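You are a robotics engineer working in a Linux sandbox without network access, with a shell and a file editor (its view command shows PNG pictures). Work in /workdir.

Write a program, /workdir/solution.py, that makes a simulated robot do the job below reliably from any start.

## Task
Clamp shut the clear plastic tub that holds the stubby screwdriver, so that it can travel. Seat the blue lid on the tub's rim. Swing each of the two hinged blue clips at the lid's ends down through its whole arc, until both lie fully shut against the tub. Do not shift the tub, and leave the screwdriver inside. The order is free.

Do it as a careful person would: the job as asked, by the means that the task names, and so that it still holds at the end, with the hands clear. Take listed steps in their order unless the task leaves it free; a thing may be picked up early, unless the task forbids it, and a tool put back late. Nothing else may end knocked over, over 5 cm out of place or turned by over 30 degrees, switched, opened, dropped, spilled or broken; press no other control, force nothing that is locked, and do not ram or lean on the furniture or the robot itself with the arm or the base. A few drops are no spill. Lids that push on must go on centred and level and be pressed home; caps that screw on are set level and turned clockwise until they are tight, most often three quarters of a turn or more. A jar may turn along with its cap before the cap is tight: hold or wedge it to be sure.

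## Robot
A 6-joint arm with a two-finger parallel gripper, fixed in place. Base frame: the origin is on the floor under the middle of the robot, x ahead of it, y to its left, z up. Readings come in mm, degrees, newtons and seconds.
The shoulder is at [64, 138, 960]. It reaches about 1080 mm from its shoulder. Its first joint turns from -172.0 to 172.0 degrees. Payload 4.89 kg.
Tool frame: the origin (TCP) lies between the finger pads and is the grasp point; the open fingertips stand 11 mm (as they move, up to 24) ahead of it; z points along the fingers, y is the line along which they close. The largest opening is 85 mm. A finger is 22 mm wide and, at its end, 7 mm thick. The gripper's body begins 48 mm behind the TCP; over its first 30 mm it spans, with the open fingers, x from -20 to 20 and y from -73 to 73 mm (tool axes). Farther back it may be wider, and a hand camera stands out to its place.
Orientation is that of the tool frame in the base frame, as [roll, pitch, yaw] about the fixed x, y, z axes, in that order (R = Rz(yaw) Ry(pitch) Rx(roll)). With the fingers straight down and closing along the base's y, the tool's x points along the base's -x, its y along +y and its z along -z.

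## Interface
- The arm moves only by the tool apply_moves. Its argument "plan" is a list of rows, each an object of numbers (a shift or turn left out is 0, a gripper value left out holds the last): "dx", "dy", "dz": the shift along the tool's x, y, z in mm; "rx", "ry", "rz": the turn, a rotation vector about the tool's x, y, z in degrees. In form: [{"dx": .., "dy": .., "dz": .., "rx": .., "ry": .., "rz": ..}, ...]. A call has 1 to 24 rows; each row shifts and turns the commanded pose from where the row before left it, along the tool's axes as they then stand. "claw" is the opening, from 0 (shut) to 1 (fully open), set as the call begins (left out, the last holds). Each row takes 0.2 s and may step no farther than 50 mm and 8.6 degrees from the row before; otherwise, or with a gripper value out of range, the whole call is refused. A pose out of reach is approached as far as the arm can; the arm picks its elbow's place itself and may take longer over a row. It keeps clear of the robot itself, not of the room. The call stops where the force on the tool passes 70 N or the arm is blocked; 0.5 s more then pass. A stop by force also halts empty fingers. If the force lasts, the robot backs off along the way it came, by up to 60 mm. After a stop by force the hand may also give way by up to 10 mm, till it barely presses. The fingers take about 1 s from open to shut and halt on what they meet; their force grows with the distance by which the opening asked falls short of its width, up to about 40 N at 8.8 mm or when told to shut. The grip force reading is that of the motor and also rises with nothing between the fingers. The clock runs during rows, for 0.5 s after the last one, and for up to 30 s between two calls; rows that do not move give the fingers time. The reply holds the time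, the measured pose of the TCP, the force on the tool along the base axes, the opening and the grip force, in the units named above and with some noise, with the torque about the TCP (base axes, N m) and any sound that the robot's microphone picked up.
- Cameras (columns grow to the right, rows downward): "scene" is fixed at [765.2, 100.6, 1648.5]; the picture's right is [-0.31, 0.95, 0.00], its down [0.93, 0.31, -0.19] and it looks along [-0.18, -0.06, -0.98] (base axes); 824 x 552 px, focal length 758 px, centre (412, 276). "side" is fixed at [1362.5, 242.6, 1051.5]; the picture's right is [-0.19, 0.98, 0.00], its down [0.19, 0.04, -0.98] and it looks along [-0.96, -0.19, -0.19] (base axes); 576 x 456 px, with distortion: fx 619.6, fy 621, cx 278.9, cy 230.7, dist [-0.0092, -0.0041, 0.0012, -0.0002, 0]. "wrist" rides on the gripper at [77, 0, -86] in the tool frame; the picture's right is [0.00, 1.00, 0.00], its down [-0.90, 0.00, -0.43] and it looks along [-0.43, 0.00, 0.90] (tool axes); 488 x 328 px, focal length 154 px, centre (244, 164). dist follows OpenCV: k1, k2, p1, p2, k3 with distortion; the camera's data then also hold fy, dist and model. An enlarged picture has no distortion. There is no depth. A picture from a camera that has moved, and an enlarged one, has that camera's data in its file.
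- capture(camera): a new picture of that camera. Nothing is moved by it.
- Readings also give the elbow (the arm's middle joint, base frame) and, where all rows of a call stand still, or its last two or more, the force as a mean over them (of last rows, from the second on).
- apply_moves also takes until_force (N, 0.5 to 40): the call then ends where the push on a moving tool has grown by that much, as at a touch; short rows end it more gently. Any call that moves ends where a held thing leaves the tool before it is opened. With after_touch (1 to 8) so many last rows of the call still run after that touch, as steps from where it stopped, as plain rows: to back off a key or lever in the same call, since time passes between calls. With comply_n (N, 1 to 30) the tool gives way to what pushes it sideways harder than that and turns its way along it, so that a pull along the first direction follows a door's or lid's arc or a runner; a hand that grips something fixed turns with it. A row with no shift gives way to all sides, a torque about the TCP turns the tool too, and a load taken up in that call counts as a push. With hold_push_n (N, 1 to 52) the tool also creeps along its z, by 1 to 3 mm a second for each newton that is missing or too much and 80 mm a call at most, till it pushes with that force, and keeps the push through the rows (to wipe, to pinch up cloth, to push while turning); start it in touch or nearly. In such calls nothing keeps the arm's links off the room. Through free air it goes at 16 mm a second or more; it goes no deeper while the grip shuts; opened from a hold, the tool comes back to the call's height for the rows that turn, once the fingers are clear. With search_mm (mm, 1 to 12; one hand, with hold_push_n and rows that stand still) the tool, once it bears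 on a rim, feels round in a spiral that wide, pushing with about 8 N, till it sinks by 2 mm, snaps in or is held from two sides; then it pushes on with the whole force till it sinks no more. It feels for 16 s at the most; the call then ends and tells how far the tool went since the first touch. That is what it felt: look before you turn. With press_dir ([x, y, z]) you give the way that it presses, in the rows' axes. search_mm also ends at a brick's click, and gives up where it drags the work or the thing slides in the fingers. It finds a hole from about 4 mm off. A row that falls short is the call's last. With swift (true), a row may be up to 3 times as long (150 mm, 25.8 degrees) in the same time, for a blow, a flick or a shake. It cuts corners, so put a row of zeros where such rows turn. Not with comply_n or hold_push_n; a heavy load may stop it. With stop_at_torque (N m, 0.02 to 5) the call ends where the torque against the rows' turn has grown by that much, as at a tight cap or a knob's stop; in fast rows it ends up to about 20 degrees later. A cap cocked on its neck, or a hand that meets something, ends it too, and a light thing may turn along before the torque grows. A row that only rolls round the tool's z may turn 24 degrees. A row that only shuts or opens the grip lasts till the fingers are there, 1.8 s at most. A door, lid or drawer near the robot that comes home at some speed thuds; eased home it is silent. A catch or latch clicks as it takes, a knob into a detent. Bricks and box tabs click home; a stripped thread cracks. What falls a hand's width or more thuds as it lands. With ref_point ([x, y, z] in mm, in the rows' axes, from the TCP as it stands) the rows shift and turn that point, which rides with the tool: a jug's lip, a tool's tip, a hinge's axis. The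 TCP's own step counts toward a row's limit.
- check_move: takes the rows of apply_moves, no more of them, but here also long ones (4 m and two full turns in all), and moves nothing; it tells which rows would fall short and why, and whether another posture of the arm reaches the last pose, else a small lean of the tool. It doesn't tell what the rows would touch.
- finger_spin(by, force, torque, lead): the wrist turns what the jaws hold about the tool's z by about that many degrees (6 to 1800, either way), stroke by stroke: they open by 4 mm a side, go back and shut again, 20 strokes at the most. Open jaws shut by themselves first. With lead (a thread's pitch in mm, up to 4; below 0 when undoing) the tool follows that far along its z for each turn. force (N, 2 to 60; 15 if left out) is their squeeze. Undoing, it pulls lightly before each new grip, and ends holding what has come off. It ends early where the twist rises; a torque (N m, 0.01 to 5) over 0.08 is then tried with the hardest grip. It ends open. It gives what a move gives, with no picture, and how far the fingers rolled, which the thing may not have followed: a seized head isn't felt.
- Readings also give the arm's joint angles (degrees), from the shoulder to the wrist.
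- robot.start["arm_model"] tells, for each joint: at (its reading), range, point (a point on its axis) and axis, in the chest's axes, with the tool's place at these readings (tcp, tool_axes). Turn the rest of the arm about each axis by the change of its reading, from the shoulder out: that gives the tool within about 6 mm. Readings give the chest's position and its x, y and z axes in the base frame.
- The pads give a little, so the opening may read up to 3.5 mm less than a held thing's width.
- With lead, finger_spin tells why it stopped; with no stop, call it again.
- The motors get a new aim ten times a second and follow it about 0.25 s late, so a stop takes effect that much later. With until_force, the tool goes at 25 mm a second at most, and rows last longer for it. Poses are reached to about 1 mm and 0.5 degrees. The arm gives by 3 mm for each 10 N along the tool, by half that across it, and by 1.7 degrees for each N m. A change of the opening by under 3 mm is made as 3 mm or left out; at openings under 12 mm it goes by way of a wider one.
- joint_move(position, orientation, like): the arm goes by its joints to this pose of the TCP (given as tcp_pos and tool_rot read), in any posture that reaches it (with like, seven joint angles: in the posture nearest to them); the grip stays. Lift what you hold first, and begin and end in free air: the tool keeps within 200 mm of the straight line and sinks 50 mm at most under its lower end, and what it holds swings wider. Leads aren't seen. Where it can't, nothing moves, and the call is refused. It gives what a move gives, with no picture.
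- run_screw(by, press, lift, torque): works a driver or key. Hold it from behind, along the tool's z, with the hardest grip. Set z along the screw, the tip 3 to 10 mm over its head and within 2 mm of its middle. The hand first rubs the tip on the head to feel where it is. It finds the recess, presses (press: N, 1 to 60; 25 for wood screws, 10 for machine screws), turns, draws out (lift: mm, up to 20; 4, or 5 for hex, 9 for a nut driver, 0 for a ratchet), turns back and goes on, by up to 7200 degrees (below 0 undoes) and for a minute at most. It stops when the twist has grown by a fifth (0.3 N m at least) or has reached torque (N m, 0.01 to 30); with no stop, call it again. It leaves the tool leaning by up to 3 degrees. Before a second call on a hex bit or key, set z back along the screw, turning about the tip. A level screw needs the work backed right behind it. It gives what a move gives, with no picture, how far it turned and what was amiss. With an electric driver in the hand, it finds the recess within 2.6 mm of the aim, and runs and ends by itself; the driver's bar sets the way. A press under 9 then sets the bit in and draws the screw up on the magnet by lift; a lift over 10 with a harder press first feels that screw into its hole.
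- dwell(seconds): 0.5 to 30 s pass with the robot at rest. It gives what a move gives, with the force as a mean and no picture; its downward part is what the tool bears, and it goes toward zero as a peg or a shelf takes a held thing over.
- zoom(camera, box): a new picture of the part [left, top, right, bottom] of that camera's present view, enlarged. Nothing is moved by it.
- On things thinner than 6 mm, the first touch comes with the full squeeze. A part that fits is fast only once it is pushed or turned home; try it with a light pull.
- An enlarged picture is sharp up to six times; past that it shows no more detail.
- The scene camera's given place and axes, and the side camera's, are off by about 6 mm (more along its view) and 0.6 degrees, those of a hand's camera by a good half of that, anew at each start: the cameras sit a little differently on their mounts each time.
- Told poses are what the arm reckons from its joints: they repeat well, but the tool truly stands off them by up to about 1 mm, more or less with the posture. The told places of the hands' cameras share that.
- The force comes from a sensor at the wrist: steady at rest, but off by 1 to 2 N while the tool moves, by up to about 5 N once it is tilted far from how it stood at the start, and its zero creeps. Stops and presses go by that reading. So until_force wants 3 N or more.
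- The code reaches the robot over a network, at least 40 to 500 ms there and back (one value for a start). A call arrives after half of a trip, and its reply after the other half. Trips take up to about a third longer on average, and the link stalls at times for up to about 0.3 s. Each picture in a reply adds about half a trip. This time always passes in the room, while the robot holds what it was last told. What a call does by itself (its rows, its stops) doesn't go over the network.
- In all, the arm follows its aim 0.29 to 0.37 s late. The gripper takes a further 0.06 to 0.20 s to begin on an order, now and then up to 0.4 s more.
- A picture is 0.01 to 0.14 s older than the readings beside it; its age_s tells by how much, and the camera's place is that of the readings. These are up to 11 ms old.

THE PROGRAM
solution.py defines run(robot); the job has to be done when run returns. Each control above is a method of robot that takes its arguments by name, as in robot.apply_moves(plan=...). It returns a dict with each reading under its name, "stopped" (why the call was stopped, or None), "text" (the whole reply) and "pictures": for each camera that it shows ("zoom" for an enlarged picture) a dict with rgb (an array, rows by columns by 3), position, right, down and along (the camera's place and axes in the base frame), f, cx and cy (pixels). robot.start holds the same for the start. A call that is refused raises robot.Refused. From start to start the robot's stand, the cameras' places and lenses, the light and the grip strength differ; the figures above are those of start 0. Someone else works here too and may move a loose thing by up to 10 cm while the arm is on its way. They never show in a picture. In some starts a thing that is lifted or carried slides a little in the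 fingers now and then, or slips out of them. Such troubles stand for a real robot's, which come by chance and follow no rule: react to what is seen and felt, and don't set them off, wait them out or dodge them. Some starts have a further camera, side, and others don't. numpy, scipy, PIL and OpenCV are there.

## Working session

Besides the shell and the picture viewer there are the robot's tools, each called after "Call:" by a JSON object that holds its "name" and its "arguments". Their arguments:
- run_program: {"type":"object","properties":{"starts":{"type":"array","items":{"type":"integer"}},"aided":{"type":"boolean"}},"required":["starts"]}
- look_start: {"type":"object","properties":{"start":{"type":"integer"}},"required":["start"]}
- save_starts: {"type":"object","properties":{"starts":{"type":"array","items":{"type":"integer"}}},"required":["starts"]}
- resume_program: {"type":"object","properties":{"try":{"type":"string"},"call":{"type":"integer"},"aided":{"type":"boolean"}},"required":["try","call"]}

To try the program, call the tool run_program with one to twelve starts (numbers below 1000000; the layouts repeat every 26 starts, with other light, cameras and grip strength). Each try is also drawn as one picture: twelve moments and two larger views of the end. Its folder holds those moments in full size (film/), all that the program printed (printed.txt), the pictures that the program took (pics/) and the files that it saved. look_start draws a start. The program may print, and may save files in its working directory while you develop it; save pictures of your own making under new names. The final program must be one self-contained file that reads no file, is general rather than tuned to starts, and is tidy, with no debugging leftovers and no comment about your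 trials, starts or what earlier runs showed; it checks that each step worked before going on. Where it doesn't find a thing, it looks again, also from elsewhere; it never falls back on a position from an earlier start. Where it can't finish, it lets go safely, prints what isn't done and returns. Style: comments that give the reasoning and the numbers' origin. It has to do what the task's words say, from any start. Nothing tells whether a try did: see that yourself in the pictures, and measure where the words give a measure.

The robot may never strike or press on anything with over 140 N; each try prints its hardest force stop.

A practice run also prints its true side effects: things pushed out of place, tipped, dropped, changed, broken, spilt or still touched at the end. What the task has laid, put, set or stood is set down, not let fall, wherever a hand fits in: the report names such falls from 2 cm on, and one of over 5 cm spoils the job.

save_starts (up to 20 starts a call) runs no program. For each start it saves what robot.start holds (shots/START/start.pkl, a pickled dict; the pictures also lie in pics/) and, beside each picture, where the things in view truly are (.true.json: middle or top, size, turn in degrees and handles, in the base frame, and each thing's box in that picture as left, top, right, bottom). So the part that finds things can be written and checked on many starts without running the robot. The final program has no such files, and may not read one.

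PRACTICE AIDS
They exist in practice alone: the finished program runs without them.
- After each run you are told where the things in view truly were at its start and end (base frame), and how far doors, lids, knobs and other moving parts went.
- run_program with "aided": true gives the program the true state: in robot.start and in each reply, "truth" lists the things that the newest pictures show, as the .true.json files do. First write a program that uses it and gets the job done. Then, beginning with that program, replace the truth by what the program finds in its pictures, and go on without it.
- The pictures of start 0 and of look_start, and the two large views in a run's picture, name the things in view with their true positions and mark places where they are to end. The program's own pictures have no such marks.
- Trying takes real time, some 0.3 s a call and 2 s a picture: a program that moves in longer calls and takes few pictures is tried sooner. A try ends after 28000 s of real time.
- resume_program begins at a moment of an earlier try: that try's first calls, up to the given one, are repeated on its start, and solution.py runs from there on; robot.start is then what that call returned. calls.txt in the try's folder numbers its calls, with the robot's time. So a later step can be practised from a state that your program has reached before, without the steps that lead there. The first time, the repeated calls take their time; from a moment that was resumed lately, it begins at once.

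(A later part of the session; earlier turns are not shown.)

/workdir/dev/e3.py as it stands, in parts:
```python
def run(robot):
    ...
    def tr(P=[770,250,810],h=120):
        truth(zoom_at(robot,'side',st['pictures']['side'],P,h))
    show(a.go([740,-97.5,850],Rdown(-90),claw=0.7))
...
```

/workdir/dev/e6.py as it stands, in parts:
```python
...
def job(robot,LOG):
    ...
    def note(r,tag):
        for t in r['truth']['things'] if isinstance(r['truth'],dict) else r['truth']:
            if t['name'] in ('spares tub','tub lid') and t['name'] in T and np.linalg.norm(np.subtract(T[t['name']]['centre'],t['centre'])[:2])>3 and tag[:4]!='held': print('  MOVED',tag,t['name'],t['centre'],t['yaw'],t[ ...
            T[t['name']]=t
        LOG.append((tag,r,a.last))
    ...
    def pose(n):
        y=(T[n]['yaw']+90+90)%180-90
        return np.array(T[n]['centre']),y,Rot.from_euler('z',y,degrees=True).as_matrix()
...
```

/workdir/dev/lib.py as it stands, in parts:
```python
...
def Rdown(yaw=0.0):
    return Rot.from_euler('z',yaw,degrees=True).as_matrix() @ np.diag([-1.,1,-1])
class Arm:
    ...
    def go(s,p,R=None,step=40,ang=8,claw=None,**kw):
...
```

View /tmp/a.png

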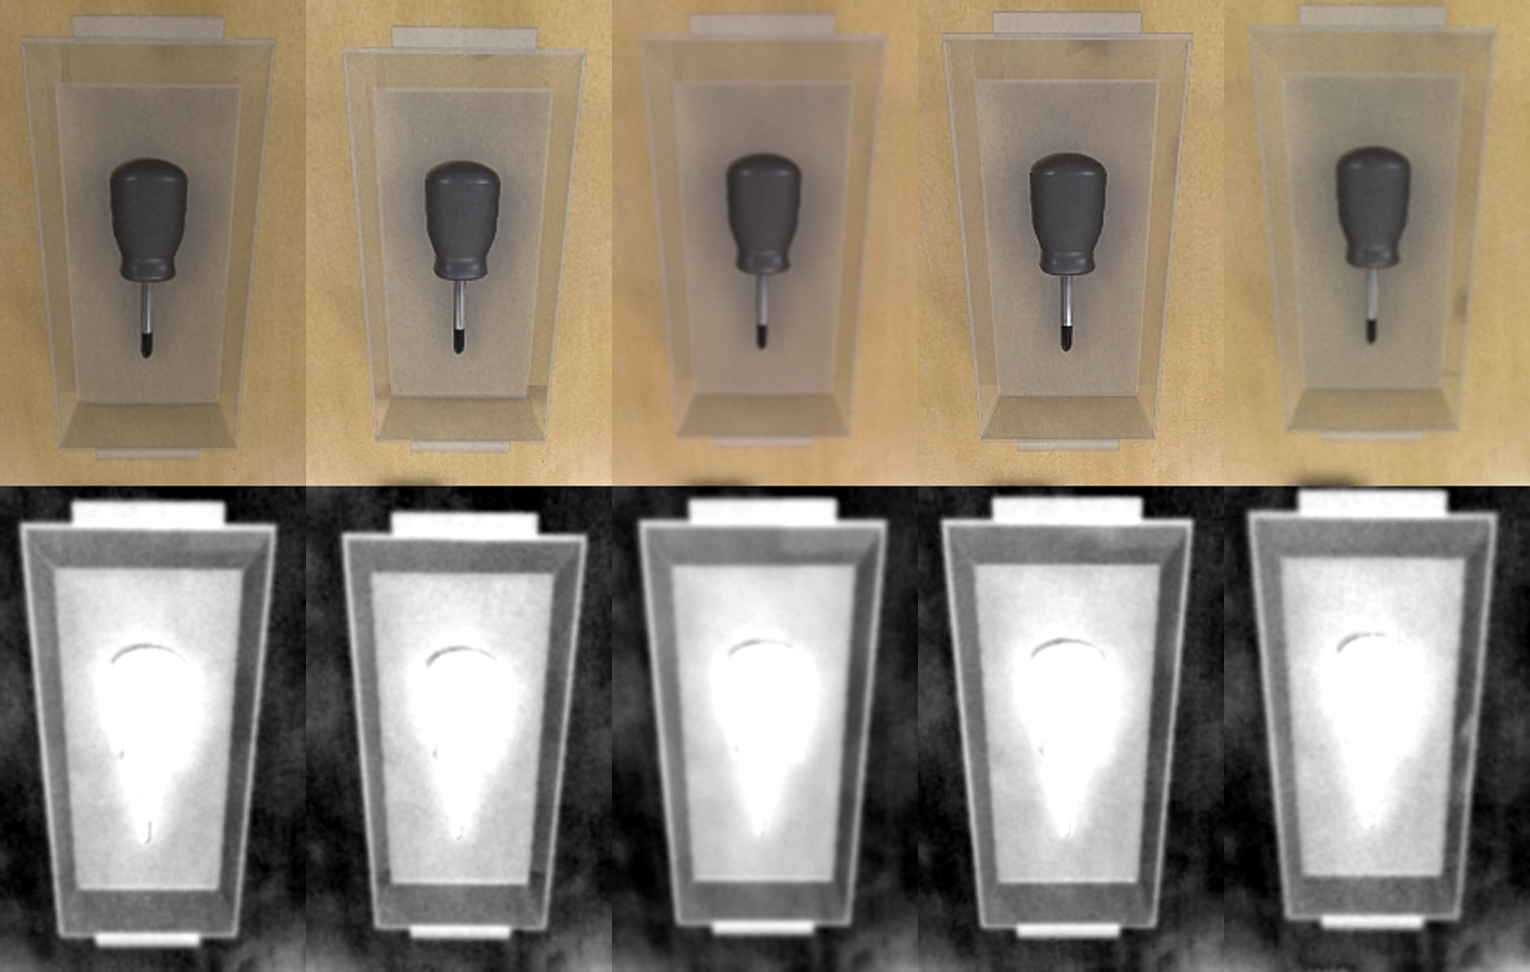

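```bash
cd /workdir; cat > dev/vis0.py <<'E'
import numpy as np, cv2
from scipy.spatial.transform import Rotation as Rot
from scipy.optimize import least_squares
from scipy.ndimage import map_coordinates, gaussian_filter1d
class View:
    def __init__(s,c):
        s.rgb=c['rgb'].astype(np.float32); s.f=c['f']; s.c=np.array([c['cx'],c['cy']])-0.5
        s.pos=np.array(c['position'],float); s.R=Rot.from_matrix(np.array([c['right'],c['down'],c['along']]).T).as_matrix()
        g=cv2.GaussianBlur(s.rgb,(0,0),0.7)
        s.ch={'lid':(g[...,2]-g[...,0])/100,'tub':np.log((g[...,2]+8)/(g[...,0]+8))*5}
    def proj(s,P,m):
        q=((P-s.pos)@s.R-m[:3])@Rot.from_rotvec(m[3:],degrees=True).as_matrix()
        return s.c+s.f*q[...,:2]/q[...,2:]
def world(pose,P): return P@Rot.from_euler('xyz',pose[3:],degrees=True).as_matrix().T+pose[:3]
def outline(segs):
    P=[];N=[];T=[];K=[]
    for k,(axis,at,lo,hi,z) in enumerate(segs):
        for sa in (1,-1):
            for sb in (1,-1):
                for t in np.arange(lo+2,hi,4):
                    p=np.zeros(3);p[axis]=sa*at;p[1-axis]=sb*t;p[2]=z
                    n=np.zeros(3);n[axis]=sa;u=np.zeros(3);u[1-axis]=1
                    P.append(p);N.append(n);T.append(u);K.append(k)
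    return tuple(map(np.array,(P,N,T,K)))
def edges(v,kind,O,pose,m,reach):
    P,N,T,K=O
    p=v.proj(world(pose,P),m); t=v.proj(world(pose,P+T),m)-p; n=v.proj(world(pose,P+N),m)-p
    tu=t/np.linalg.norm(t,axis=1,keepdims=True); nu=np.stack([tu[:,1],-tu[:,0]],1); nu*=np.sign((nu*n).sum(1))[:,None]
    s=np.arange(-reach-2,reach+2.01,0.5)
    q=p[:,None,None]+s[None,:,None,None]*nu[:,None,None]+np.linspace(-2,2,5)[None,None,:,None]*t[:,None,None]
    prof=map_coordinates(v.ch[kind],[q[...,1],q[...,0]],order=1,cval=np.nan).mean(2)
    d=-gaussian_filter1d(prof,1.2,axis=1,order=1,truncate=3)*2
    ok=np.isfinite(d).all(1); d=np.nan_to_num(d)
    i=d[:,4:-4].argmax(1)+4; r=np.arange(len(i)); a,b,c=d[r,i-1],d[r,i],d[r,i+1]
    good=ok&(b>=a)&(b>=c)&(b>0.05)
    off=s[i]+0.25*(a-c)/np.minimum(a-2*b+c,-1e-9)
    return good,p+off[:,None]*nu,nu,b,np.abs((n*nu).sum(1))
LID=outline([(1,46,0,81,0),(0,84,25,43,0)])
TUB=outline([(1,42,0,75,0),(0,78,28,40,0),(0,83,0,23,-3),(1,40,0,72,-58),(0,76,0,36,-58)])
E
cat > /tmp/t.py <<'E'
import sys,pickle; sys.path.insert(0,'dev')
from vis0 import *
np.set_printoptions(precision=2,suppress=True,linewidth=200)
for s in (1,2,3,14,16,18,19,21):
    L=pickle.load(open(f'runs/010_start{s}/log.pkl','rb'))
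    th={t['name']:t for t in L[0][1]['truth']['things']} if isinstance(L[0][1]['truth'],dict) else {t['name']:t for t in L[0][1]['truth']}
    tub0=np.array(th['spares tub']['centre'])+[0,0,30]; lid0=tub0+[-30,-250,-53.5]
    VL=[View(r['pictures']['zoom']) for tag,r,l in L if tag in('lid','hover')]
    VT=[View(r['pictures']['zoom']) for tag,r,l in L if tag in('tub','tubnear')]
    x=np.r_[np.zeros(6),lid0,90]
    for reach in (12,6,3,3):
        E=[edges(v,'lid',LID,np.r_[x[6:9],0,0,x[9]],x[:6],reach) for v in VL]
        def res(x):
            return np.concatenate([((v.proj(world(np.r_[x[6:9],0,0,x[9]],LID[0][e[0]]),x[:6])-e[1][e[0]])*e[2][e[0]]).sum(1) for v,e in zip(VL,E)]+[x[:3]/3,x[3:6]/.4])
        o=least_squares(res,x,loss='soft_l1',f_scale=0.4); x=o.x
    print(s,'mount',x[:6],'lid err',x[6:]-np.r_[lid0,90],'rms',np.sqrt(np.mean(o.fun[:-6]**2)).round(2),[round(float(np.median(e[3][e[0]])),2) for e in E])
    for v in VT:
        y=np.r_[tub0+x[6:9]-lid0,90,np.zeros(5)]
        for reach in (5,3,3):
            O=(TUB[0]+TUB[1]*y[4:][TUB[3]][:,None],)+TUB[1:]
            e=edges(v,'tub',O,np.r_[y[:3],0,0,y[3]],x[:6],reach)
            def res(y):
                P=TUB[0]+TUB[1]*y[4:][TUB[3]][:,None]
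                return np.r_[((v.proj(world(np.r_[y[:3],0,0,y[3]],P[e[0]]),x[:6])-e[1][e[0]])*e[2][e[0]]).sum(1),(y[2]-x[8]-53.5)*100,y[4:]*.05]
            o=least_squares(res,y,loss='soft_l1',f_scale=0.4); y=o.x
        print('     tub err',y[:4]-np.r_[tub0,90],'dims',y[4:],'rms',np.sqrt(np.mean(o.fun[:-6]**2)).round(2),e[0].sum(),np.array([np.median(e[3][e[0]&(TUB[3]==k)]) for k in range(5)]))
E
python3 /tmp/t.py 2>&1 | grep -v Warn
```

```text
1 mount [ 0.61 -0.88 -0.25  0.26  0.42 -0.04] lid err [ 0.87  0.07  5.46 -0.17] rms 0.1 [0.42, 0.39, 0.39, 0.41]
     tub err [ 1.02 -0.07  5.46 -0.15] dims [ 0.28 -0.68  0.74  2.08  1.48] rms 0.12 220 [0.35 0.33 0.39 0.23 0.24]
     tub err [ 1.11 -0.21  5.46 -0.21] dims [ 0.08 -1.32  0.47  2.17  0.84] rms 0.1 145 [0.36 0.32 0.34 0.24 0.27]
2 mount [ 1.72 -4.54 -0.77  0.06  0.23  0.02] lid err [  0.22  -0.15 -10.15  -0.09] rms 0.13 [0.43, 0.4, 0.4, 0.38]
     tub err [  0.49   0.05 -10.15  -0.07] dims [ 0.35 -0.76  0.55  2.03  1.32] rms 0.14 220 [0.32 0.32 0.39 0.22 0.22]
     tub err [  0.51  -0.63 -10.15  -0.12] dims [ 0.01 -1.22  0.35  2.1   0.85] rms 0.11 153 [0.36 0.32 0.33 0.22 0.27]
3 mount [-2.21 -3.01 -2.03 -0.14  0.31 -0.1 ] lid err [-0.33 -0.67 -1.85  0.04] rms 0.14 [0.46, 0.49, 0.43, 0.41]
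     tub err [-0.25 -0.69 -1.85  0.04] dims [ 0.32 -0.61  0.75  2.06  1.45] rms 0.13 220 [0.35 0.32 0.41 0.24 0.26]
     tub err [-0.41 -0.88 -1.85  0.04] dims [ 0.17 -1.3   0.45  2.22  0.84] rms 0.14 149 [0.36 0.34 0.35 0.24 0.31]
14 mount [ 1.47 -4.68 -0.76 -0.14 -0.06 -0.05] lid err [-0.45  0.19 -6.05  0.1 ] rms 0.11 [0.53, 0.48, 0.49, 0.47]
     tub err [-0.94  0.03 -6.05  0.07] dims [ 0.28 -0.73  0.59  2.    1.41] rms 0.21 220 [0.33 0.32 0.38 0.21 0.24]
     tub err [-0.54 -0.28 -6.05  0.12] dims [ 0.03 -1.38  0.4   2.12  0.9 ] rms 0.24 150 [0.34 0.29 0.32 0.21 0.27]
16 mount [ 1.46  2.65  0.64  0.19 -0.1   0.02] lid err [ 0.52 -0.46  0.77  0.01] rms 0.12 [0.45, 0.39, 0.4, 0.42]
     tub err [ 0.6  -0.59  0.77  0.01] dims [ 0.43 -0.62  0.72  2.1   1.44] rms 0.14 220 [0.29 0.29 0.36 0.19 0.21]
     tub err [ 0.65 -1.29  0.77 -0.02] dims [ 0.22 -1.26  0.38  2.31  0.87] rms 0.1 146 [0.31 0.3  0.31 0.19 0.25]
18 mount [-0.29  0.65 -0.11  0.07  0.3  -0.01] lid err [-0.2  -0.41  2.48  0.08] rms 0.16 [0.51, 0.49, 0.49, 0.46]
     tub err [-0.11 -0.55  2.48  0.08] dims [ 0.29 -0.69  0.83  2.08  1.42] rms 0.11 220 [0.36 0.33 0.4  0.25 0.26]
     tub err [-0.23 -0.82  2.48  0.05] dims [ 0.17 -1.28  0.5   2.21  0.77] rms 0.09 146 [0.37 0.35 0.36 0.24 0.29]
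19 mount [ 1.37  2.89  0.88 -0.07  0.03  0.2 ] lid err [ 0.5  -0.33  0.17 -0.19] rms 0.14 [0.43, 0.41, 0.4, 0.39]
     tub err [ 0.66 -0.22  0.17 -0.22] dims [ 0.41 -0.75  0.65  2.13  1.46] rms 0.17 220 [0.27 0.29 0.34 0.17 0.2 ]
     tub err [ 0.97 -0.71  0.17 -0.23] dims [ 0.07 -1.16  0.33  2.22  0.82] rms 0.11 142 [0.29 0.27 0.29 0.18 0.23]
21 mount [ 0.69  3.07  0.54 -0.18  0.16  0.2 ] lid err [-0.25 -0.87 -1.94 -0.1 ] rms 0.11 [0.43, 0.41, 0.44, 0.42]
     tub err [ 0.14 -1.01 -1.94 -0.1 ] dims [ 0.33 -0.67  0.83  2.07  1.44] rms 0.16 220 [0.33 0.31 0.4  0.23 0.23]
     tub err [-0.07 -1.37 -1.94 -0.16] dims [ 0.13 -1.24  0.36  2.23  0.88] rms 0.14 146 [0.35 0.33 0.34 0.22 0.28]
```

```bash
cd /workdir; cat > /tmp/t2.py <<'E'
import sys,pickle; sys.path.insert(0,'dev')
from vis0 import *
np.set_printoptions(precision=2,suppress=True,linewidth=200)
LID=outline([(1,46,0,81,-.5),(0,84,30,43,-.5)])
for s in (1,14,16,19):
    L=pickle.load(open(f'runs/010_start{s}/log.pkl','rb'))
    th={t['name']:t for t in L[0][1]['truth']['things']} if isinstance(L[0][1]['truth'],dict) else {t['name']:t for t in L[0][1]['truth']}
    tub0=np.array(th['spares tub']['centre'])+[0,0,30]; lid0=tub0+[-30,-250,-53]
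    VL=[View(r['pictures']['zoom']) for tag,r,l in L if tag in('lid','hover')]
    x=np.r_[np.zeros(6),lid0,90,0,0,0]
    for reach in (12,6,3,3):
        for v in VL: v.f0=getattr(v,'f0',v.f)
        E=[edges(v,'lid',LID,np.r_[x[6:9],0,0,x[9]],x[:6],reach) for v in VL]
        def res(x):
            for v in VL: v.f=v.f0*(1+x[10]/100*0)
            P=LID[0]+LID[1]*x[11:13][LID[3]][:,None]
            return np.concatenate([((v.proj(world(np.r_[x[6:9],0,0,x[9]],P[e[0]]),x[:6])-e[1][e[0]])*e[2][e[0]]).sum(1) for v,e in zip(VL,E)]+[x[:3]/30,x[3:6]/.4,[(x[8]-767)*10,x[10]]])
        o=least_squares(res,x,loss='soft_l1',f_scale=0.4); x=o.x
    print(s,'mount',x[:6],'lid err',x[6:10]-np.r_[lid0,90],x[10:],'rms',np.sqrt(np.mean(o.fun[:-8]**2)).round(2))
    for tag,r,l in L:
        if tag[:4]!='held' and tag not in('seated','final'): continue
        v=View(r['pictures']['zoom'])
        t=[t for t in (r['truth']['things'] if isinstance(r['truth'],dict) else r['truth']) if t['name']=='tub lid'][0]
        y0=np.r_[np.array(t['centre'])+[0,0,3.5],0,t['tilt'],90]; y=y0.copy()
        for reach in (10,5,3,3):
            e=edges(v,'lid',LID,y,x[:6],reach)
            def res(y):
                return np.r_[((v.proj(world(y,LID[0][e[0]]),x[:6])-e[1][e[0]])*e[2][e[0]]).sum(1),y[3]/10]
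            o=least_squares(res,y,loss='soft_l1',f_scale=0.4); y=o.x
        print('    ',tag,t['centre'],t['tilt'],y-np.r_[x[6:8]-lid0[:2],0,0,0,x[9]-90],np.sqrt(np.mean(o.fun**2)).round(2),e[0].sum())
E
python3 /tmp/t2.py 2>&1 | grep -v Warn
cat > dev/e7.py <<'E'
def run(robot):
    a=Arm(robot)
    np.set_printoptions(precision=2,suppress=True)
    for p in ([770,152,900],[770,152,880],[770,152,870],[770,152,868],[770.5,152,868],[771,152,868],[770,152,868],[770,152,866],[770,152.4,864],[770,152.4,858],[700,152,900],[770,152,868]):
        r=a.go(p,Rdown(-90),step=20)
        c=robot.zoom(camera='wrist',box=[0,0,40,30])['pictures']['zoom']
        print(np.array(r['tcp_pos'])-p,c['position']-p-Rdown(-90)@[77,0,-86],r['tool_rot'],(c['right']*57.3).round(2)[1:],(c['along']*57.3).round(2)[:2])
E
cat dev/lib.py dev/e7.py > solution.py
```

```text
1 mount [ 0.7  -3.23  4.88  0.27  0.4  -0.06] lid err [ 0.88  0.05  0.   -0.15] [-0.   -0.05 -0.08] rms 0.09
     held0 [740.0, 100.0, 763.0] 0 [739.63  99.93 766.89  -0.31  -0.03  89.88] 0.07 54
     held1 [740.0, 100.0, 847.0] 2 [739.23  99.99 849.61  -0.33   1.72  89.9 ] 0.04 55
     heldside [660.0, 350.0, 841.0] 5 [660.14 350.92 844.26  -0.3    5.15  89.9 ] 0.08 56
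     held2 [770.0, 349.0, 827.0] 5 [769.54 348.98 829.73  -0.61   4.92  89.97] 0.03 56
     held3 [770.0, 350.0, 820.0] 0 [769.26 349.94 822.89  -0.26   0.06  90.17] 0.04 54
     seated [770.0, 350.0, 819.0] 0 [769.56 349.9  822.67  -0.05  -0.07  90.19] 0.04 92
     final [770.0, 350.0, 819.0] 0 [769.96 349.72 822.77  -0.08  -0.07  90.43] 0.04 92
14 mount [ 1.43 -2.15 -6.5  -0.16 -0.05 -0.05] lid err [-0.44  0.2   0.    0.1 ] [-0.    0.06  0.1 ] rms 0.1
     held0 [740.0, 50.0, 763.0] 0 [739.93  49.96 767.18   0.12   0.04  89.81] 0.05 58
     held1 [740.0, 50.0, 845.0] 2 [740.36  50.04 849.08  -0.14   1.82  89.81] 0.04 58
     heldside [660.0, 299.0, 845.0] 2 [659.83 299.58 848.61   0.3    1.92  89.76] 0.07 58
     held2 [770.0, 300.0, 831.0] 2 [769.73 299.75 834.42  -0.25   1.7   89.81] 0.04 58
     held3 [770.0, 300.0, 819.0] 0 [769.8  299.93 822.85   0.     0.01  89.77] 0.04 58
     seated [770.0, 300.0, 819.0] 0 [769.76 300.06 823.04   0.52   0.02  89.79] 0.04 92
     final [770.0, 300.0, 819.0] 0 [770.05 300.33 822.8    0.23   0.03  90.4 ] 0.05 92
16 mount [ 1.5   2.31  1.07  0.18 -0.11  0.01] lid err [ 0.53 -0.46 -0.    0.01] [0.   0.07 0.04] rms 0.11
     held0 [740.0, 100.0, 763.0] 0 [739.66 100.1  767.11  -0.12  -0.02  89.83] 0.08 54
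     held1 [740.0, 100.0, 846.0] 2 [739.87  99.88 849.83  -0.25   1.8   89.84] 0.05 54
     heldside [660.0, 349.0, 845.0] 2 [660.39 349.65 848.48   0.18   2.    89.72] 0.14 54
     held2 [770.0, 349.0, 831.0] 2 [769.96 349.17 834.11  -0.18   1.78  89.85] 0.05 54
     held3 [769.0, 350.0, 819.0] 0 [769.38 349.75 822.98  -0.12  -0.12  89.86] 0.05 54
     seated [769.0, 350.0, 819.0] 0 [769.24 349.81 823.14   0.22  -0.13  89.86] 0.06 92
     final [769.0, 349.0, 819.0] 0 [768.95 349.43 822.79   0.01  -0.15  90.22] 0.05 92
19 mount [ 1.5   2.87  1.4  -0.05 -0.    0.15] lid err [ 0.51 -0.36 -0.   -0.16] [-0.   -0.08 -0.23] rms 0.12
     held0 [740.0, 100.0, 763.0] 0 [740.19  99.89 766.62   0.02  -0.14  90.03] 0.08 53
     held1 [739.0, 100.0, 847.0] 2 [739.56 100.25 849.78   0.24   1.34  90.06] 0.05 54
     heldside [660.0, 351.0, 845.0] 2 [660.1  350.91 848.59   0.68   1.58  89.95] 0.17 54
     held2 [770.0, 350.0, 831.0] 2 [770.29 350.28 834.65  -0.07   1.53  90.03] 0.05 54
     held3 [770.0, 350.0, 820.0] 0 [770.23 349.99 822.47  -0.13  -0.19  89.6 ] 0.05 53
     seated [770.0, 350.0, 819.0] 0 [770.11 350.38 822.59   0.11  -0.26  89.63] 0.05 92
     final [771.0, 350.0, 819.0] 0 [770.69 349.72 822.12   0.07  -0.2   89.5 ] 0.07 92
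```

Call:
{"name": "run_program", "arguments": {"starts": [0]}}

```text
start 0: the program ran to its end; ended at 17 s after 24 calls; force stops 0; side effects: none; picture: runs/011_start0/film.png
truly, at the start (base frame, mm): spares tub middle [770.0, 250.0, 790.0], turned -90.0 degrees; right lid clip middle [740.0, -95.0, 767.0], turned to 99.9 degrees (shut 0.0, open 100.0); left lid clip middle [740.0, 95.0, 767.0], turned to 99.9 degrees (shut 0.0, open 100.0); tub lid middle [740.0, 0.0, 763.0], turned -90.0 degrees; stubby screwdriver middle [770.0, 250.0, 778.0], turned -90.0 degrees; third propeller nut middle [928.0, -106.0, 869.0], turned -90.0 degrees; third motor middle [928.0, -106.0, 834.0], turned to 0.0 degrees (shut 0.0, open 360.0)
truly, at the end (base frame, mm): spares tub middle [770.0, 250.0, 790.0], turned -90.0 degrees; right lid clip middle [740.0, -95.0, 767.0], turned to 99.9 degrees (shut 0.0, open 100.0); left lid clip middle [740.0, 95.0, 767.0], turned to 99.9 degrees (shut 0.0, open 100.0); stubby screwdriver middle [770.0, 250.0, 778.0], turned -90.0 degrees; tub lid middle [740.0, 0.0, 763.0], turned -90.0 degrees; usb supply plug middle [980.0, 210.0, 783.0], turned -90.0 degrees; third propeller nut middle [928.0, -106.0, 869.0], turned -90.0 degrees; third motor middle [928.0, -106.0, 834.0], turned to 0.0 degrees (shut 0.0, open 360.0); yellow note pad middle [1091.0, 54.0, 763.0], turned 73.0 degrees; black battery lead middle [1084.0, -81.0, 803.0]; black flight battery middle [1131.0, 7.0, 777.0], turned -113.0 degrees; red battery lead middle [1090.0, -80.0, 809.0]; blue pen middle [1159.0, 99.0, 765.0], turned -163.0 degrees; notebook cover middle [1171.0, 212.0, 773.0], turned to -0.0 degrees (shut 0.0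, open 180.0); white notebook middle [1171.0, 212.0, 766.0], turned 4.0 degrees
truly, parts that move: right lid clip turns from 0 (shut) to 100 (open) degrees: 99.9 at the start, 99.9 to 99.9 on the way, 99.9 at the end; left lid clip turns from 0 (shut) to 100 (open) degrees: 99.9 at the start, 99.9 to 99.9 on the way, 99.9 at the end; third motor turns from 0 (shut) to 360 (open) degrees: 0 at the start, 0 to 0 on the way, 0 at the end; notebook cover turns from 0 (shut) to 180 (open) degrees: -0 at the start, -0 to -0 on the way, -0 at the end; top drawer unit drawer slides from 0 (shut) to 455 (open) mm: 0 at the start, 0 to 0 on the way, 0 at the end
[ 0.5  1.  -0.6] [-0.2  0.8 -0.8] [-179.8, 0.0, 90.3] [ 0.32 -0.14] [  0.01 -24.62]
[-0.2  0.7 -0.4] [-1.5  0.5 -0.9] [-179.9, -0.1, 90.3] [ 0.37 -0.08] [  0.08 -24.6 ]
[-0.7  0.7  0.1] [-1.2  0.6 -0.1] [-179.9, -0.1, 90.3] [ 0.38 -0.07] [  0.1 -24.6]
[-0.3  0.8  0.2] [-1.3  0.5 -0.2] [-179.9, -0.1, 90.3] [ 0.4  -0.06] [  0.11 -24.58]
[0.  1.1 0.2] [-0.8  0.9 -0.3] [-179.9, -0.1, 90.3] [ 0.36 -0.08] [  0.09 -24.59]
[ 0.  -0.1  0.2] [-1.  -0.5 -0.1] [-179.9, -0.1, 90.3] [ 0.38 -0.07] [  0.1 -24.6]
[-0.1  0.5  0.3] [-0.9  0.3 -0.1] [-179.9, -0.1, 90.3] [ 0.38 -0.04] [  0.13 -24.6 ]
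[0.  0.2 0. ] [-0.9  0.2 -0.2] [-179.9, -0.1, 90.3] [ 0.37 -0.06] [  0.1 -24.6]
[0.2 0.  0. ] [-1.  -0.1 -0.2] [-179.9, -0.1, 90.3] [ 0.37 -0.06] [  0.1  -24.59]
[-0.1 -0.2 -0.3] [-0.8 -0.1 -0.5] [-179.9, -0.1, 90.3] [ 0.37 -0.08] [  0.09 -24.6 ]
[ 0.3  0.6 -0.3] [-0.7  0.5 -0.4] [-180.0, -0.1, 90.3] [ 0.37 -0.02] [  0.14 -24.59]
[ 0.3  0.4 -0.8] [-0.4  0.5 -1. ] [-179.8, 0.0, 90.3] [ 0.36 -0.13] [  0.04 -24.6 ]
```

```bash
cd /workdir; cat > dev/main.py <<'E'
"""Put the blue lid on the clear tub and swing both of its clips shut.

The lid is wider than the gripper opens, so it is carried by one of its clips:
the clip's open detent is stiff enough to hold the lid nearly level. The plug
under the lid has only about 1 mm of play in the tub, so the wrist camera is
first calibrated on the lid, and then measures both the tub and the lid in hand.

Poses are 4 x 4 matrices in the base frame, in mm; angles are in degrees.
  lid:  origin in the middle of its top, x towards a clip, z up
  tub:  origin in the middle of its mouth, x towards an end, z up
  hand: the tool frame turned over, so that z is up and the camera is on the -x side
"""
from collections import namedtuple

import cv2
import numpy as np
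from scipy.ndimage import gaussian_filter1d, map_coordinates
from scipy.optimize import least_squares
from scipy.spatial.transform import Rotation

# The parts, measured in enlarged pictures.
LID_HALF = (84.0, 46.0)
LID_HEIGHT = 7.0            # a 3 mm plate on a 4 mm plug
PLATE = 3.0
HINGE = (85.5, -1.5)        # x and z of a clip's axis
CLIP_LENGTH = 20.0
CLIP_WIDTH = 44.0
CLIP_OPEN = 100.0           # 0 is shut, hanging straight down
TUB_HALF = (77.3, 42.2)
TUB_HEIGHT = 60.0

# The fingers. Their tips advance as they close.
FINGER_HALF = 11.0
FINGER_ROUND = 4.0          # radius of a fingertip's corners
CLAW_ASTRIDE = 0.7          # 60 mm: 8 mm of room on each side of a clip
TIP_ASTRIDE = 19.2          # tips ahead of the TCP at that opening
TIP_SHUT = 24.0

# The pads take a clip by its sides, 2.5 mm clear of the plate's end. This height
# leaves the tips 1.5 mm above the bench once they have closed.
GRIP = (LID_HALF[0] + FINGER_HALF + 2.5, 0.0, 16.5)
LOOK_HEIGHT = 125.0         # from here the whole lid shows clear of the fingers
SURVEY_HEIGHT = 240.0       # from here the camera takes in half a metre to each side
CARRY_GAP = 20.0            # plug over rim: room for the lid to sag by 6 degrees
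MAX_YAW = 140.0             # leaves the last joint (175) room for the arm's own bearing
ROW_TIME = 0.2


class Setback(Exception):
    """A step didn't work; the scene has to be looked at afresh."""


# ---------------------------------------------------------------- geometry

def pose(x=0.0, y=0.0, z=0.0, roll=0.0, pitch=0.0, yaw=0.0):
    matrix = np.eye(4)
    matrix[:3, :3] = Rotation.from_euler('xyz', [roll, pitch, yaw], degrees=True).as_matrix()
    matrix[:3, 3] = x, y, z
    return matrix


def numbers(matrix):
    """The inverse of pose(): x, y, z, roll, pitch, yaw."""
    return np.r_[matrix[:3, 3], Rotation.from_matrix(matrix[:3, :3]).as_euler('xyz', degrees=True)]


def apply(matrix, points):
    return np.asarray(points, float) @ matrix[:3, :3].T + matrix[:3, 3]


def yaw_of(matrix):
    return numbers(matrix)[5]


def tilt_of(matrix):
    return np.degrees(np.arccos(np.clip(matrix[2, 2], -1, 1)))


def level(matrix, z):
    return pose(*matrix[:2, 3], z, yaw=yaw_of(matrix))


def both_ends(matrix):
    return [matrix, matrix @ pose(yaw=180)]


def end_towards(matrix, yaw):
    """Lid and tub are the same at both ends: take the frame nearest to this yaw."""
    usable = [end for end in both_ends(matrix) if abs(yaw_of(end)) <= MAX_YAW]
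    return min(usable, key=lambda end: abs(yaw_of(end) - yaw))


def corners(half_x, half_y, z=0.0):
    return np.array([[a * half_x, b * half_y, z] for a in (1, -1) for b in (1, -1)])


def clip_point(angle, radius, lift):
    """x and z of a point `radius` along a clip at this angle and `lift` off its middle plane."""
    sin, cos = np.sin(np.radians(angle)), np.cos(np.radians(angle))
    return HINGE[0] + radius * sin + lift * cos, HINGE[1] - radius * cos + lift * sin


TURN_OVER = pose(pitch=180)
LID_WITH_CLIPS = corners(HINGE[0] + CLIP_LENGTH, LID_HALF[1])


# ---------------------------------------------------------------- vision

class View:
    """A distortion-free picture with its camera. `mount` corrects the camera's given pose."""

    def __init__(self, picture, mount=np.eye(4)):
        self.given = np.eye(4)
        axes = np.column_stack([picture[name] for name in ('right', 'down', 'along')])
        self.given[:3, :3] = Rotation.from_matrix(axes).as_matrix()
        self.given[:3, 3] = picture['position']
        self.mount = mount
        self.focal = picture['f']
        self.centre = np.array([picture['cx'], picture['cy']]) - 0.5
        rgb = cv2.GaussianBlur(picture['rgb'].astype(np.float32), (0, 0), 0.7)
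        red, blue = rgb[..., 0], rgb[..., 2]
        self.size = np.array(red.shape[::-1])
        self.light = rgb.mean(axis=2)
        # Blue minus red mixes linearly in a blurred edge, so it places the lid's outline best.
        self.blueness = (blue - red) / 100
        # Clear plastic makes the yellow wood paler; as a ratio, that ignores shadows.
        self.paleness = np.log((blue + 8) / (red + 8))
        # Wood and grey things stay under 0.25 in any light; the lid is over 0.5.
        self.is_blue = (self.paleness > 0.35) & (blue > rgb[..., 1])

    @property
    def camera(self):
        return self.given @ self.mount

    def project(self, points):
        seen = apply(np.linalg.inv(self.camera), points)
        return self.centre + self.focal * seen[..., :2] / np.maximum(seen[..., 2:], 1.0)

    def rays(self, pixels):
        flat = (np.asarray(pixels, float) - self.centre) / self.focal
        return np.column_stack([flat, np.ones(len(flat))]) @ self.camera[:3, :3].T


def sample(image, pixels):
    """Interpolated values, NaN outside the picture."""
    return map_coordinates(image.astype(np.float32, copy=False), [pixels[..., 1], pixels[..., 0]],
                           order=1, cval=np.nan)


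Outline = namedtuple('Outline', 'points outward along channel min_step thickness')
Fit = namedtuple('Fit', 'pose support')


def outline(edges, channel, min_step, thickness):
    """Points 4 mm apart on edges (axis, distance, from, to, z), mirrored to all four quadrants."""
    points, outward, along = [], [], []
    for axis, distance, start, stop, z in edges:
        for normal in (np.eye(3)[axis], -np.eye(3)[axis]):
            for tangent in (np.eye(3)[1 - axis], -np.eye(3)[1 - axis]):
                for run_length in np.arange(start + 2, stop, 4):
                    points.append(distance * normal + run_length * tangent + [0, 0, z])
                    outward.append(normal)
                    along.append(tangent)
    return Outline(np.array(points), np.array(outward), np.array(along), channel, min_step, thickness)


# The lid's rounded edge shows 0.5 mm under its top; clips and fingers hide the middle of its ends.
LID = outline([(1, LID_HALF[1], 0, 81, -0.5), (0, LID_HALF[0], 28, 44, -0.5)], 'blueness', 0.08, 2.0)
# Seen from above, each of these edges of the tub is paler on its inner side.
TUB = outline([(1, TUB_HALF[1], 0, 75, 0), (0, TUB_HALF[0], 28, 40, 0),                 # rim
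               (0, 83.6, 0, 23, -3),                                                    # lugs
               (1, TUB_HALF[1], 0, 72, -58), (0, TUB_HALF[0], 0, 36, -58)],             # floor
              'paleness', 0.015, 0.0)


class Edges:
    """Where a picture shows an outline, sought within `reach` pixels of where it is expected."""

    def __init__(self, view, shape, guess, reach):
        # On a side that faces the camera, the silhouette is the plate's lower edge.
        eye = apply(np.linalg.inv(guess), view.camera[:3, 3])
        facing = ((eye - shape.points) * shape.outward).sum(axis=1) > 0
        points = shape.points - np.outer(facing, [0, 0, shape.thickness])
        at = view.project(apply(guess, points))
        along = view.project(apply(guess, points + shape.along)) - at
        outward = view.project(apply(guess, points + shape.outward)) - at
        normal = along[:, ::-1] * [1, -1] / np.maximum(np.linalg.norm(along, axis=1, keepdims=True), 1e-9)
        normal *= np.sign((normal * outward).sum(axis=1))[:, None]

        offsets = np.arange(-reach - 2, reach + 2.1, 0.5)
        strip = (at[:, None, None] + offsets[:, None, None] * normal[:, None, None]
                 + np.linspace(-2, 2, 5)[:, None] * along[:, None, None])
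        profile = sample(getattr(view, shape.channel), strip).mean(axis=2)
        fall = np.nan_to_num(-2 * gaussian_filter1d(profile, 1.2, axis=1, order=1, truncate=3))
        peak = fall[:, 4:-4].argmax(axis=1) + 4
        before, top, after = (fall[np.arange(len(peak)), peak + step] for step in (-1, 0, 1))
        offset = offsets[peak] + 0.25 * (before - after) / np.minimum(before - 2 * top + after, -1e-9)

        in_picture = ((at > 6) & (at < view.size - 7)).all(axis=1)
        found = in_picture & (top > shape.min_step) & (top >= before) & (top >= after)
        self.view, self.expected = view, in_picture.sum()
        self.points, self.normal = points[found], normal[found]
        self.pixels = (at + offset[:, None] * normal)[found]

    def misses(self, guess):
        return ((self.view.project(apply(guess, self.points)) - self.pixels) * self.normal).sum(axis=1)

    def support(self, guess):
        """The share of the outline in view that lies within a pixel of an edge."""
        return np.sum(np.abs(self.misses(guess)) < 1.0) / max(self.expected, len(self.points), 40)


def fit_outline(view, shape, guess, reaches, free=(0, 1, 2, 3, 4, 5)):
    """Pull a pose onto the picture's edges, changing only the `free` ones of its six numbers."""
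    free = list(free)
    for reach in reaches:
        edges = Edges(view, shape, guess, reach)
        if len(edges.points) < 20:
            return Fit(guess, 0.0)

        def moved(change, start=guess):
            full = np.zeros(6)
            full[free] = change
            return start @ pose(*full)

        # The faint pull towards no change only settles what the picture leaves open.
        change = least_squares(lambda c: np.r_[edges.misses(moved(c)), c / 20], np.zeros(len(free)),
                               loss='soft_l1', f_scale=reach / 8, max_nfev=30).x
        guess = moved(change)
    return Fit(guess, edges.support(guess))


def fit_mount(views, lid):
    """The wrist camera's true seat, from views of a lying lid between which only the wrist turned."""
    values = np.r_[np.zeros(6), numbers(lid)[[0, 1, 2, 5]]]

    def unpack(trial):
        for view in views:
            view.mount = pose(*trial[:6])
        return pose(*trial[6:9], yaw=trial[9])

    for reach in (20, 8, 3, 3):
        edges = [Edges(view, LID, unpack(values), reach) for view in views]

        def misses(trial):
            lying = unpack(trial)
            # The camera is said to be off by some 3 mm and 0.4 degrees.
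            return np.concatenate([e.misses(lying) for e in edges] + [trial[:3] / 3, trial[3:6] / 0.4])

        values = least_squares(misses, values, loss='soft_l1', f_scale=reach / 8, max_nfev=30).x
    lid = unpack(values)
    return views[0].mount, Fit(lid, min(e.support(lid) for e in edges))


def clip_angle(view, lid):
    """The angle of the clip at this end of the lid, from how far out the blue reaches."""
    angles = np.arange(-20.0, CLIP_OPEN + 1)
    x, z = clip_point(angles, CLIP_LENGTH, 1.0)
    tips = np.array([np.column_stack([x, np.full_like(x, y), z]) for y in np.linspace(-16, 16, 9)])
    profile = sample(view.blueness, view.project(apply(lid, tips))).mean(axis=0)
    if np.isnan(profile).any():
        return np.nan
    if shows_open_clip(view, lid):
        return CLIP_OPEN
    return angles[np.argmax(profile < (profile[0] + profile[-1]) / 2)]


def shows_open_clip(view, lid):
    x, z = clip_point(CLIP_OPEN, CLIP_LENGTH - 4, 1.0)
    spots = view.project(apply(lid, [[x, y, z] for y in np.linspace(-16, 16, 9)]))
    return np.nan_to_num(sample(view.is_blue, spots)).mean() > 0.6


def find_lid(view):
    """The pose of the blue patch that has the lid's outline and an open clip, or None."""
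    mask = cv2.morphologyEx(view.is_blue.astype(np.uint8), cv2.MORPH_OPEN, np.ones((3, 3), np.uint8))
    contours = cv2.findContours(mask, cv2.RETR_EXTERNAL, cv2.CHAIN_APPROX_NONE)[0]
    guesses = []
    for contour in sorted(contours, key=cv2.contourArea, reverse=True)[:6]:
        rays = view.rays(contour[:, 0])
        if cv2.contourArea(contour) < 300 or rays[:, 2].max() > -0.2:
            continue
        # Lay the patch on a level plane 100 mm under the camera; the lid's size then gives its depth.
        flat = (rays[:, :2] * -100 / rays[:, 2:]).astype(np.float32)
        middle, sides, turn = cv2.minAreaRect(flat)
        if not 1.4 < max(sides) / min(sides) < 4.0:
            continue
        place = np.r_[middle, -100] * 2 * LID_HALF[1] / min(sides) + view.camera[:3, 3]
        guesses.append((pose(*place, yaw=turn + 90 * (sides[1] > sides[0])),
                        max(6.0, np.sqrt(cv2.contourArea(contour)) / 6)))
    # A lid that has fallen may lean on the tub, so tilted guesses follow the level one.
    best = Fit(None, 0.6)
    for roll, pitch in ((0, 0), (0, 25), (0, -25), (35, 0), (-35, 0)):
        for guess, reach in guesses:
            fit = fit_outline(view, LID, guess @ pose(roll=roll, pitch=pitch), (reach, reach, reach / 2, 4, 3))
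            if fit.support > best.support and any(shows_open_clip(view, end) for end in both_ends(fit.pose)):
                best = fit
        if best.support > 0.85:
            break
    return best.pose


def find_tub(view, bench, around, radius):
    """A rough pose of the tub, or None: a pale rectangle of its floor's size with a dark handle in it."""
    cell = 2.0
    steps = np.arange(-radius - 100, radius + 100 + cell, cell)
    x, y = np.meshgrid(steps + around[0], steps + around[1])
    pixels = view.project(np.dstack([x, y, np.full_like(x, bench)]))
    paleness = sample(view.paleness, pixels)
    light = sample(np.where(view.is_blue, np.nan, view.light), pixels)
    middle = (len(steps) - 1) / 2
    half_x, half_y = (int(round(half / cell)) for half in TUB_HALF)

    # The handle (55 x 35 mm) is far darker than what lies round it, and isn't blue.
    known = np.isfinite(light).astype(np.float32)
    mean_light = cv2.blur(np.nan_to_num(light), (41, 41)) / np.maximum(cv2.blur(known, (41, 41)), 1e-3)
    dark = cv2.blur(np.nan_to_num(light, nan=255.0), (11, 11)) < 0.75 * mean_light
    near_handle = cv2.dilate(dark.astype(np.uint8), np.ones((51, 51), np.uint8))
    near_handle[cv2.blur(known, (41, 41)) < 0.8] = 0

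    best, best_score = None, 0.03
    for yaw in np.arange(-90.0, 90.0, 3.0):
        turn = cv2.getRotationMatrix2D((middle, middle), yaw, 1.0)
        turned = cv2.warpAffine(paleness, turn, paleness.shape, borderValue=np.nan)
        sides = []
        for axis, half, length in ((1, half_x, (1, 2 * half_y - 5)), (0, half_y, (2 * half_x - 5, 1))):
            # The floor's step is 0.1 to 0.3; clipping keeps stronger edges from outweighing a missing side.
            step = np.clip(np.nan_to_num(np.roll(turned, -2, axis) - np.roll(turned, 2, axis)), -0.12, 0.12)
            step = cv2.blur(step, length)
            sides += [np.roll(step, half, axis), -np.roll(step, -half, axis)]
        score = (np.min(sides, axis=0) + np.mean(sides, axis=0)) / 2
        score *= cv2.warpAffine(near_handle, turn, paleness.shape, flags=cv2.INTER_NEAREST)
        row, column = np.unravel_index(score.argmax(), score.shape)
        if score[row, column] > best_score:
            best_score = score[row, column]
            best = (pose(around[0], around[1], bench + TUB_HEIGHT, yaw=yaw)
                    @ pose((column - middle) * cell, (row - middle) * cell))
    return best
E
cat > /tmp/t3.py <<'E'
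import sys,pickle,time,json; sys.path.insert(0,'dev')
src=open('dev/main.py').read().replace("    return best\n","    global SC; SC=best_score\n    return best\n")
exec(src)
np.set_printoptions(precision=1,suppress=True,linewidth=200)
for s in range(26):
    d=pickle.load(open(f'shots/{s}/start.pkl','rb'))
    tub0=np.array([t for t in json.load(open(f'shots/{s}/pics/000_scene.true.json'))['things']+json.load(open(f'shots/{s}/pics/000_side.true.json'))['things'] if t['name']=='spares tub'][0]['centre'])+[0,0,30]; lid0=tub0+[-30,-250,-53]
    o=[s]
    for cam in ('scene','wrist'):
        v=View(d['pictures'][cam]); t=time.time()
        l=find_lid(v); t1=time.time()-t
        b=find_tub(v,760,lid0,450)
        o+=[cam,None if l is None else numbers(end_towards(l,-90))-np.r_[lid0,0,0,-90],None if b is None else (numbers(end_towards(b,-90))-np.r_[tub0,0,0,-90])[[0,1,5]],round(float(SC),3)]
    print(*o,round(t1,1),round(time.time()-t-t1,1))
E
python3 /tmp/t3.py
```

```text
0 scene [-9.5  5.9 -8.3 -0.4  0.4 -0.2] [-8.  6.  0.] 0.12 wrist [ 5.6  2.2 -6.6  0.2 -0.5 -0.3] [ 6. 12.  0.] 0.055 0.2 0.7
1 scene [-6.3  0.7  2.5 -0.2  0.2  0.6] [-10.   4.   0.] 0.118 wrist [ 4.4 -4.6  5.9 -0.5 -0.2 -0.3] [ 372.5 -239.5   69. ] 0.057 0.0 0.7
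2 scene [ 5.7 -9.8  1.4  0.4 -0.3  0.5] [ 4. -8.  0.] 0.119 wrist [  7.8  -1.1 -13.7   0.1   0.1  -0.4] [  2. -14.   0.] 0.073 0.0 0.7
3 scene [ 2.9 -2.6  1.2 -0.6 -0.9 -0. ] [4. 0. 0.] 0.104 wrist [ 2.3 -1.5 -4.  -1.6 -0.5 -0.2] [ 0. -4.  0.] 0.07 0.0 0.9
4 scene [ 5.6 -8.7 -1.6  0.6  0.1  0.1] [  4.4 -13.5  -3. ] 0.097 wrist [ 3.6  1.8 -0.8 -0.  -0.8 -0.2] [4.7 4.2 3. ] 0.07 0.1 0.8
5 scene [ 3.1 -3.8  7.4 -0.3 -0.6 -0.2] [10. -6.  0.] 0.102 wrist [ 3.6  4.3 -8.  -0.2  0.5  0. ] [ 406.9 -503.5  129. ] 0.072 0.1 0.7
6 scene [  2.3 -15.1  -8.5  -0.9  -0.5   0.3] [  0. -18.   0.] 0.096 wrist None [ 0. -2.  0.] 0.044 0.2 0.6
7 scene [  6.1   1.2 -13.9  -0.7   0.4   0.2] [ 2. -4.  0.] 0.092 wrist None [ 291.4 -722.9   15. ] 0.051 0.1 0.6
8 scene [ 5.4  0.3 -1.8  0.6  0.7  0. ] [6. 2. 0.] 0.107 wrist None [296.6 193.5  66. ] 0.039 0.2 0.8
9 scene [ 3.6  5.2 -3.1  0.3  0.5  0. ] [ 6. 10.  0.] 0.116 wrist [ 1.5  0.9 -9.4 -1.4 -0.6 -0.2] [-4. -2.  0.] 0.062 0.0 0.9
10 scene [ 6.3  3.4  2.9 -0.1  0.4  0.1] [10. 10.  0.] 0.1 wrist None [17.  -2.1 -3. ] 0.063 0.0 0.6
11 scene [-2.9 -6.7  2.5 -0.6 -0.2 -0.2] [ 0. -4.  0.] 0.098 wrist None [316.7 220.   99. ] 0.075 0.1 0.6
12 scene [-7.7  3.2 -5.7 -0.8  0.6 -0.4] [-6.  4.  0.] 0.117 wrist [ 1.4 -3.2  6.4 -0.5  2.5  1.9] [ 371.3 -237.    69. ] 0.066 0.0 0.7
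13 scene [-4.1 -3.7 -3.4 -0.7 -0.3  0.4] [-4. -4.  0.] 0.105 wrist None [-6.  2.  0.] 0.058 0.0 0.7
14 scene [17.8  1.3  4.9  0.8  0.3 -0.1] [16.  0.  0.] 0.089 wrist [  9.6   4.1 -13.8  -0.2   1.1   0.4] [ 1.2 -4.   3. ] 0.07 0.0 0.6
15 scene [  3.  -11.5   6.8   0.3  -0.4   0.1] [  6. -12.   0.] 0.117 wrist None [305.6 224.2  93. ] 0.07 0.0 0.6
16 scene [-0.5 -8.7 -9.9  0.5  0.2  0. ] [ 0. -4.  0.] 0.12 wrist [ 0.1 -1.2 -0.5 -0.7 -0.5 -0.2] [-5.3  5.6  3. ] 0.054 0.0 0.6
17 scene [ 4.8 -3.8  3.3  0.4 -0.2  0. ] [ 8. -4.  0.] 0.118 wrist [ 41.9 -49.2 -49.    5.5   6.3   5.9] [-6. -2.  0.] 0.057 0.1 0.6
18 scene [-0.1  7.9  3.6 -0.4  0.8 -0.2] [-0.2 12.8 -3. ] 0.082 wrist [ 0.3 -2.5  2.1 -1.2 -0.2 -0.1] [2. 2. 0.] 0.06 0.0 0.6
19 scene [  1.5  -5.7 -14.5   0.8  -0.2   0.1] [ -2. -10.   0.] 0.116 wrist None [ 336.8 -613.3   30. ] 0.048 0.0 0.5
20 scene [  2.9 -13.4  -3.9  -0.5   0.1   0. ] [  2. -14.   0.] 0.116 wrist [ 5.2  4.9 -9.7  0.   1.4 -0.3] [2.6 6.1 3. ] 0.072 0.0 0.6
21 scene [-5.8 -6.3 -1.5 -1.2 -0.3 -0.5] [-4. -6.  0.] 0.105 wrist None [-12.   0.   0.] 0.049 0.0 0.6
22 scene [14.2 -8.6 13.1 -0.  -0.7 -0.4] [20. -8.  0.] 0.11 wrist None [   2.5 -203.6   87. ] 0.051 0.0 0.6
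23 scene [-13.8   6.4  -2.   -0.7   0.3   0.2] [-14.   8.   0.] 0.119 wrist None [-6.  2.  0.] 0.051 0.0 0.7
24 scene [-3.3  1.6 -4.9  0.1  0.  -0.7] [0. 0. 0.] 0.119 wrist [-1.7  0.1 -3.3 -2.   0.9  0.4] [0.9 2.  3. ] 0.073 0.2 0.6
25 scene [12.  -8.1  2.7  0.6 -0.3  0. ] [12. -6.  0.] 0.111 wrist [ 44.9  63.1 -36.4   5.8  -7.1  -7.2] [ -70.2 -296.3  120. ] 0.044 0.2 0.7
```

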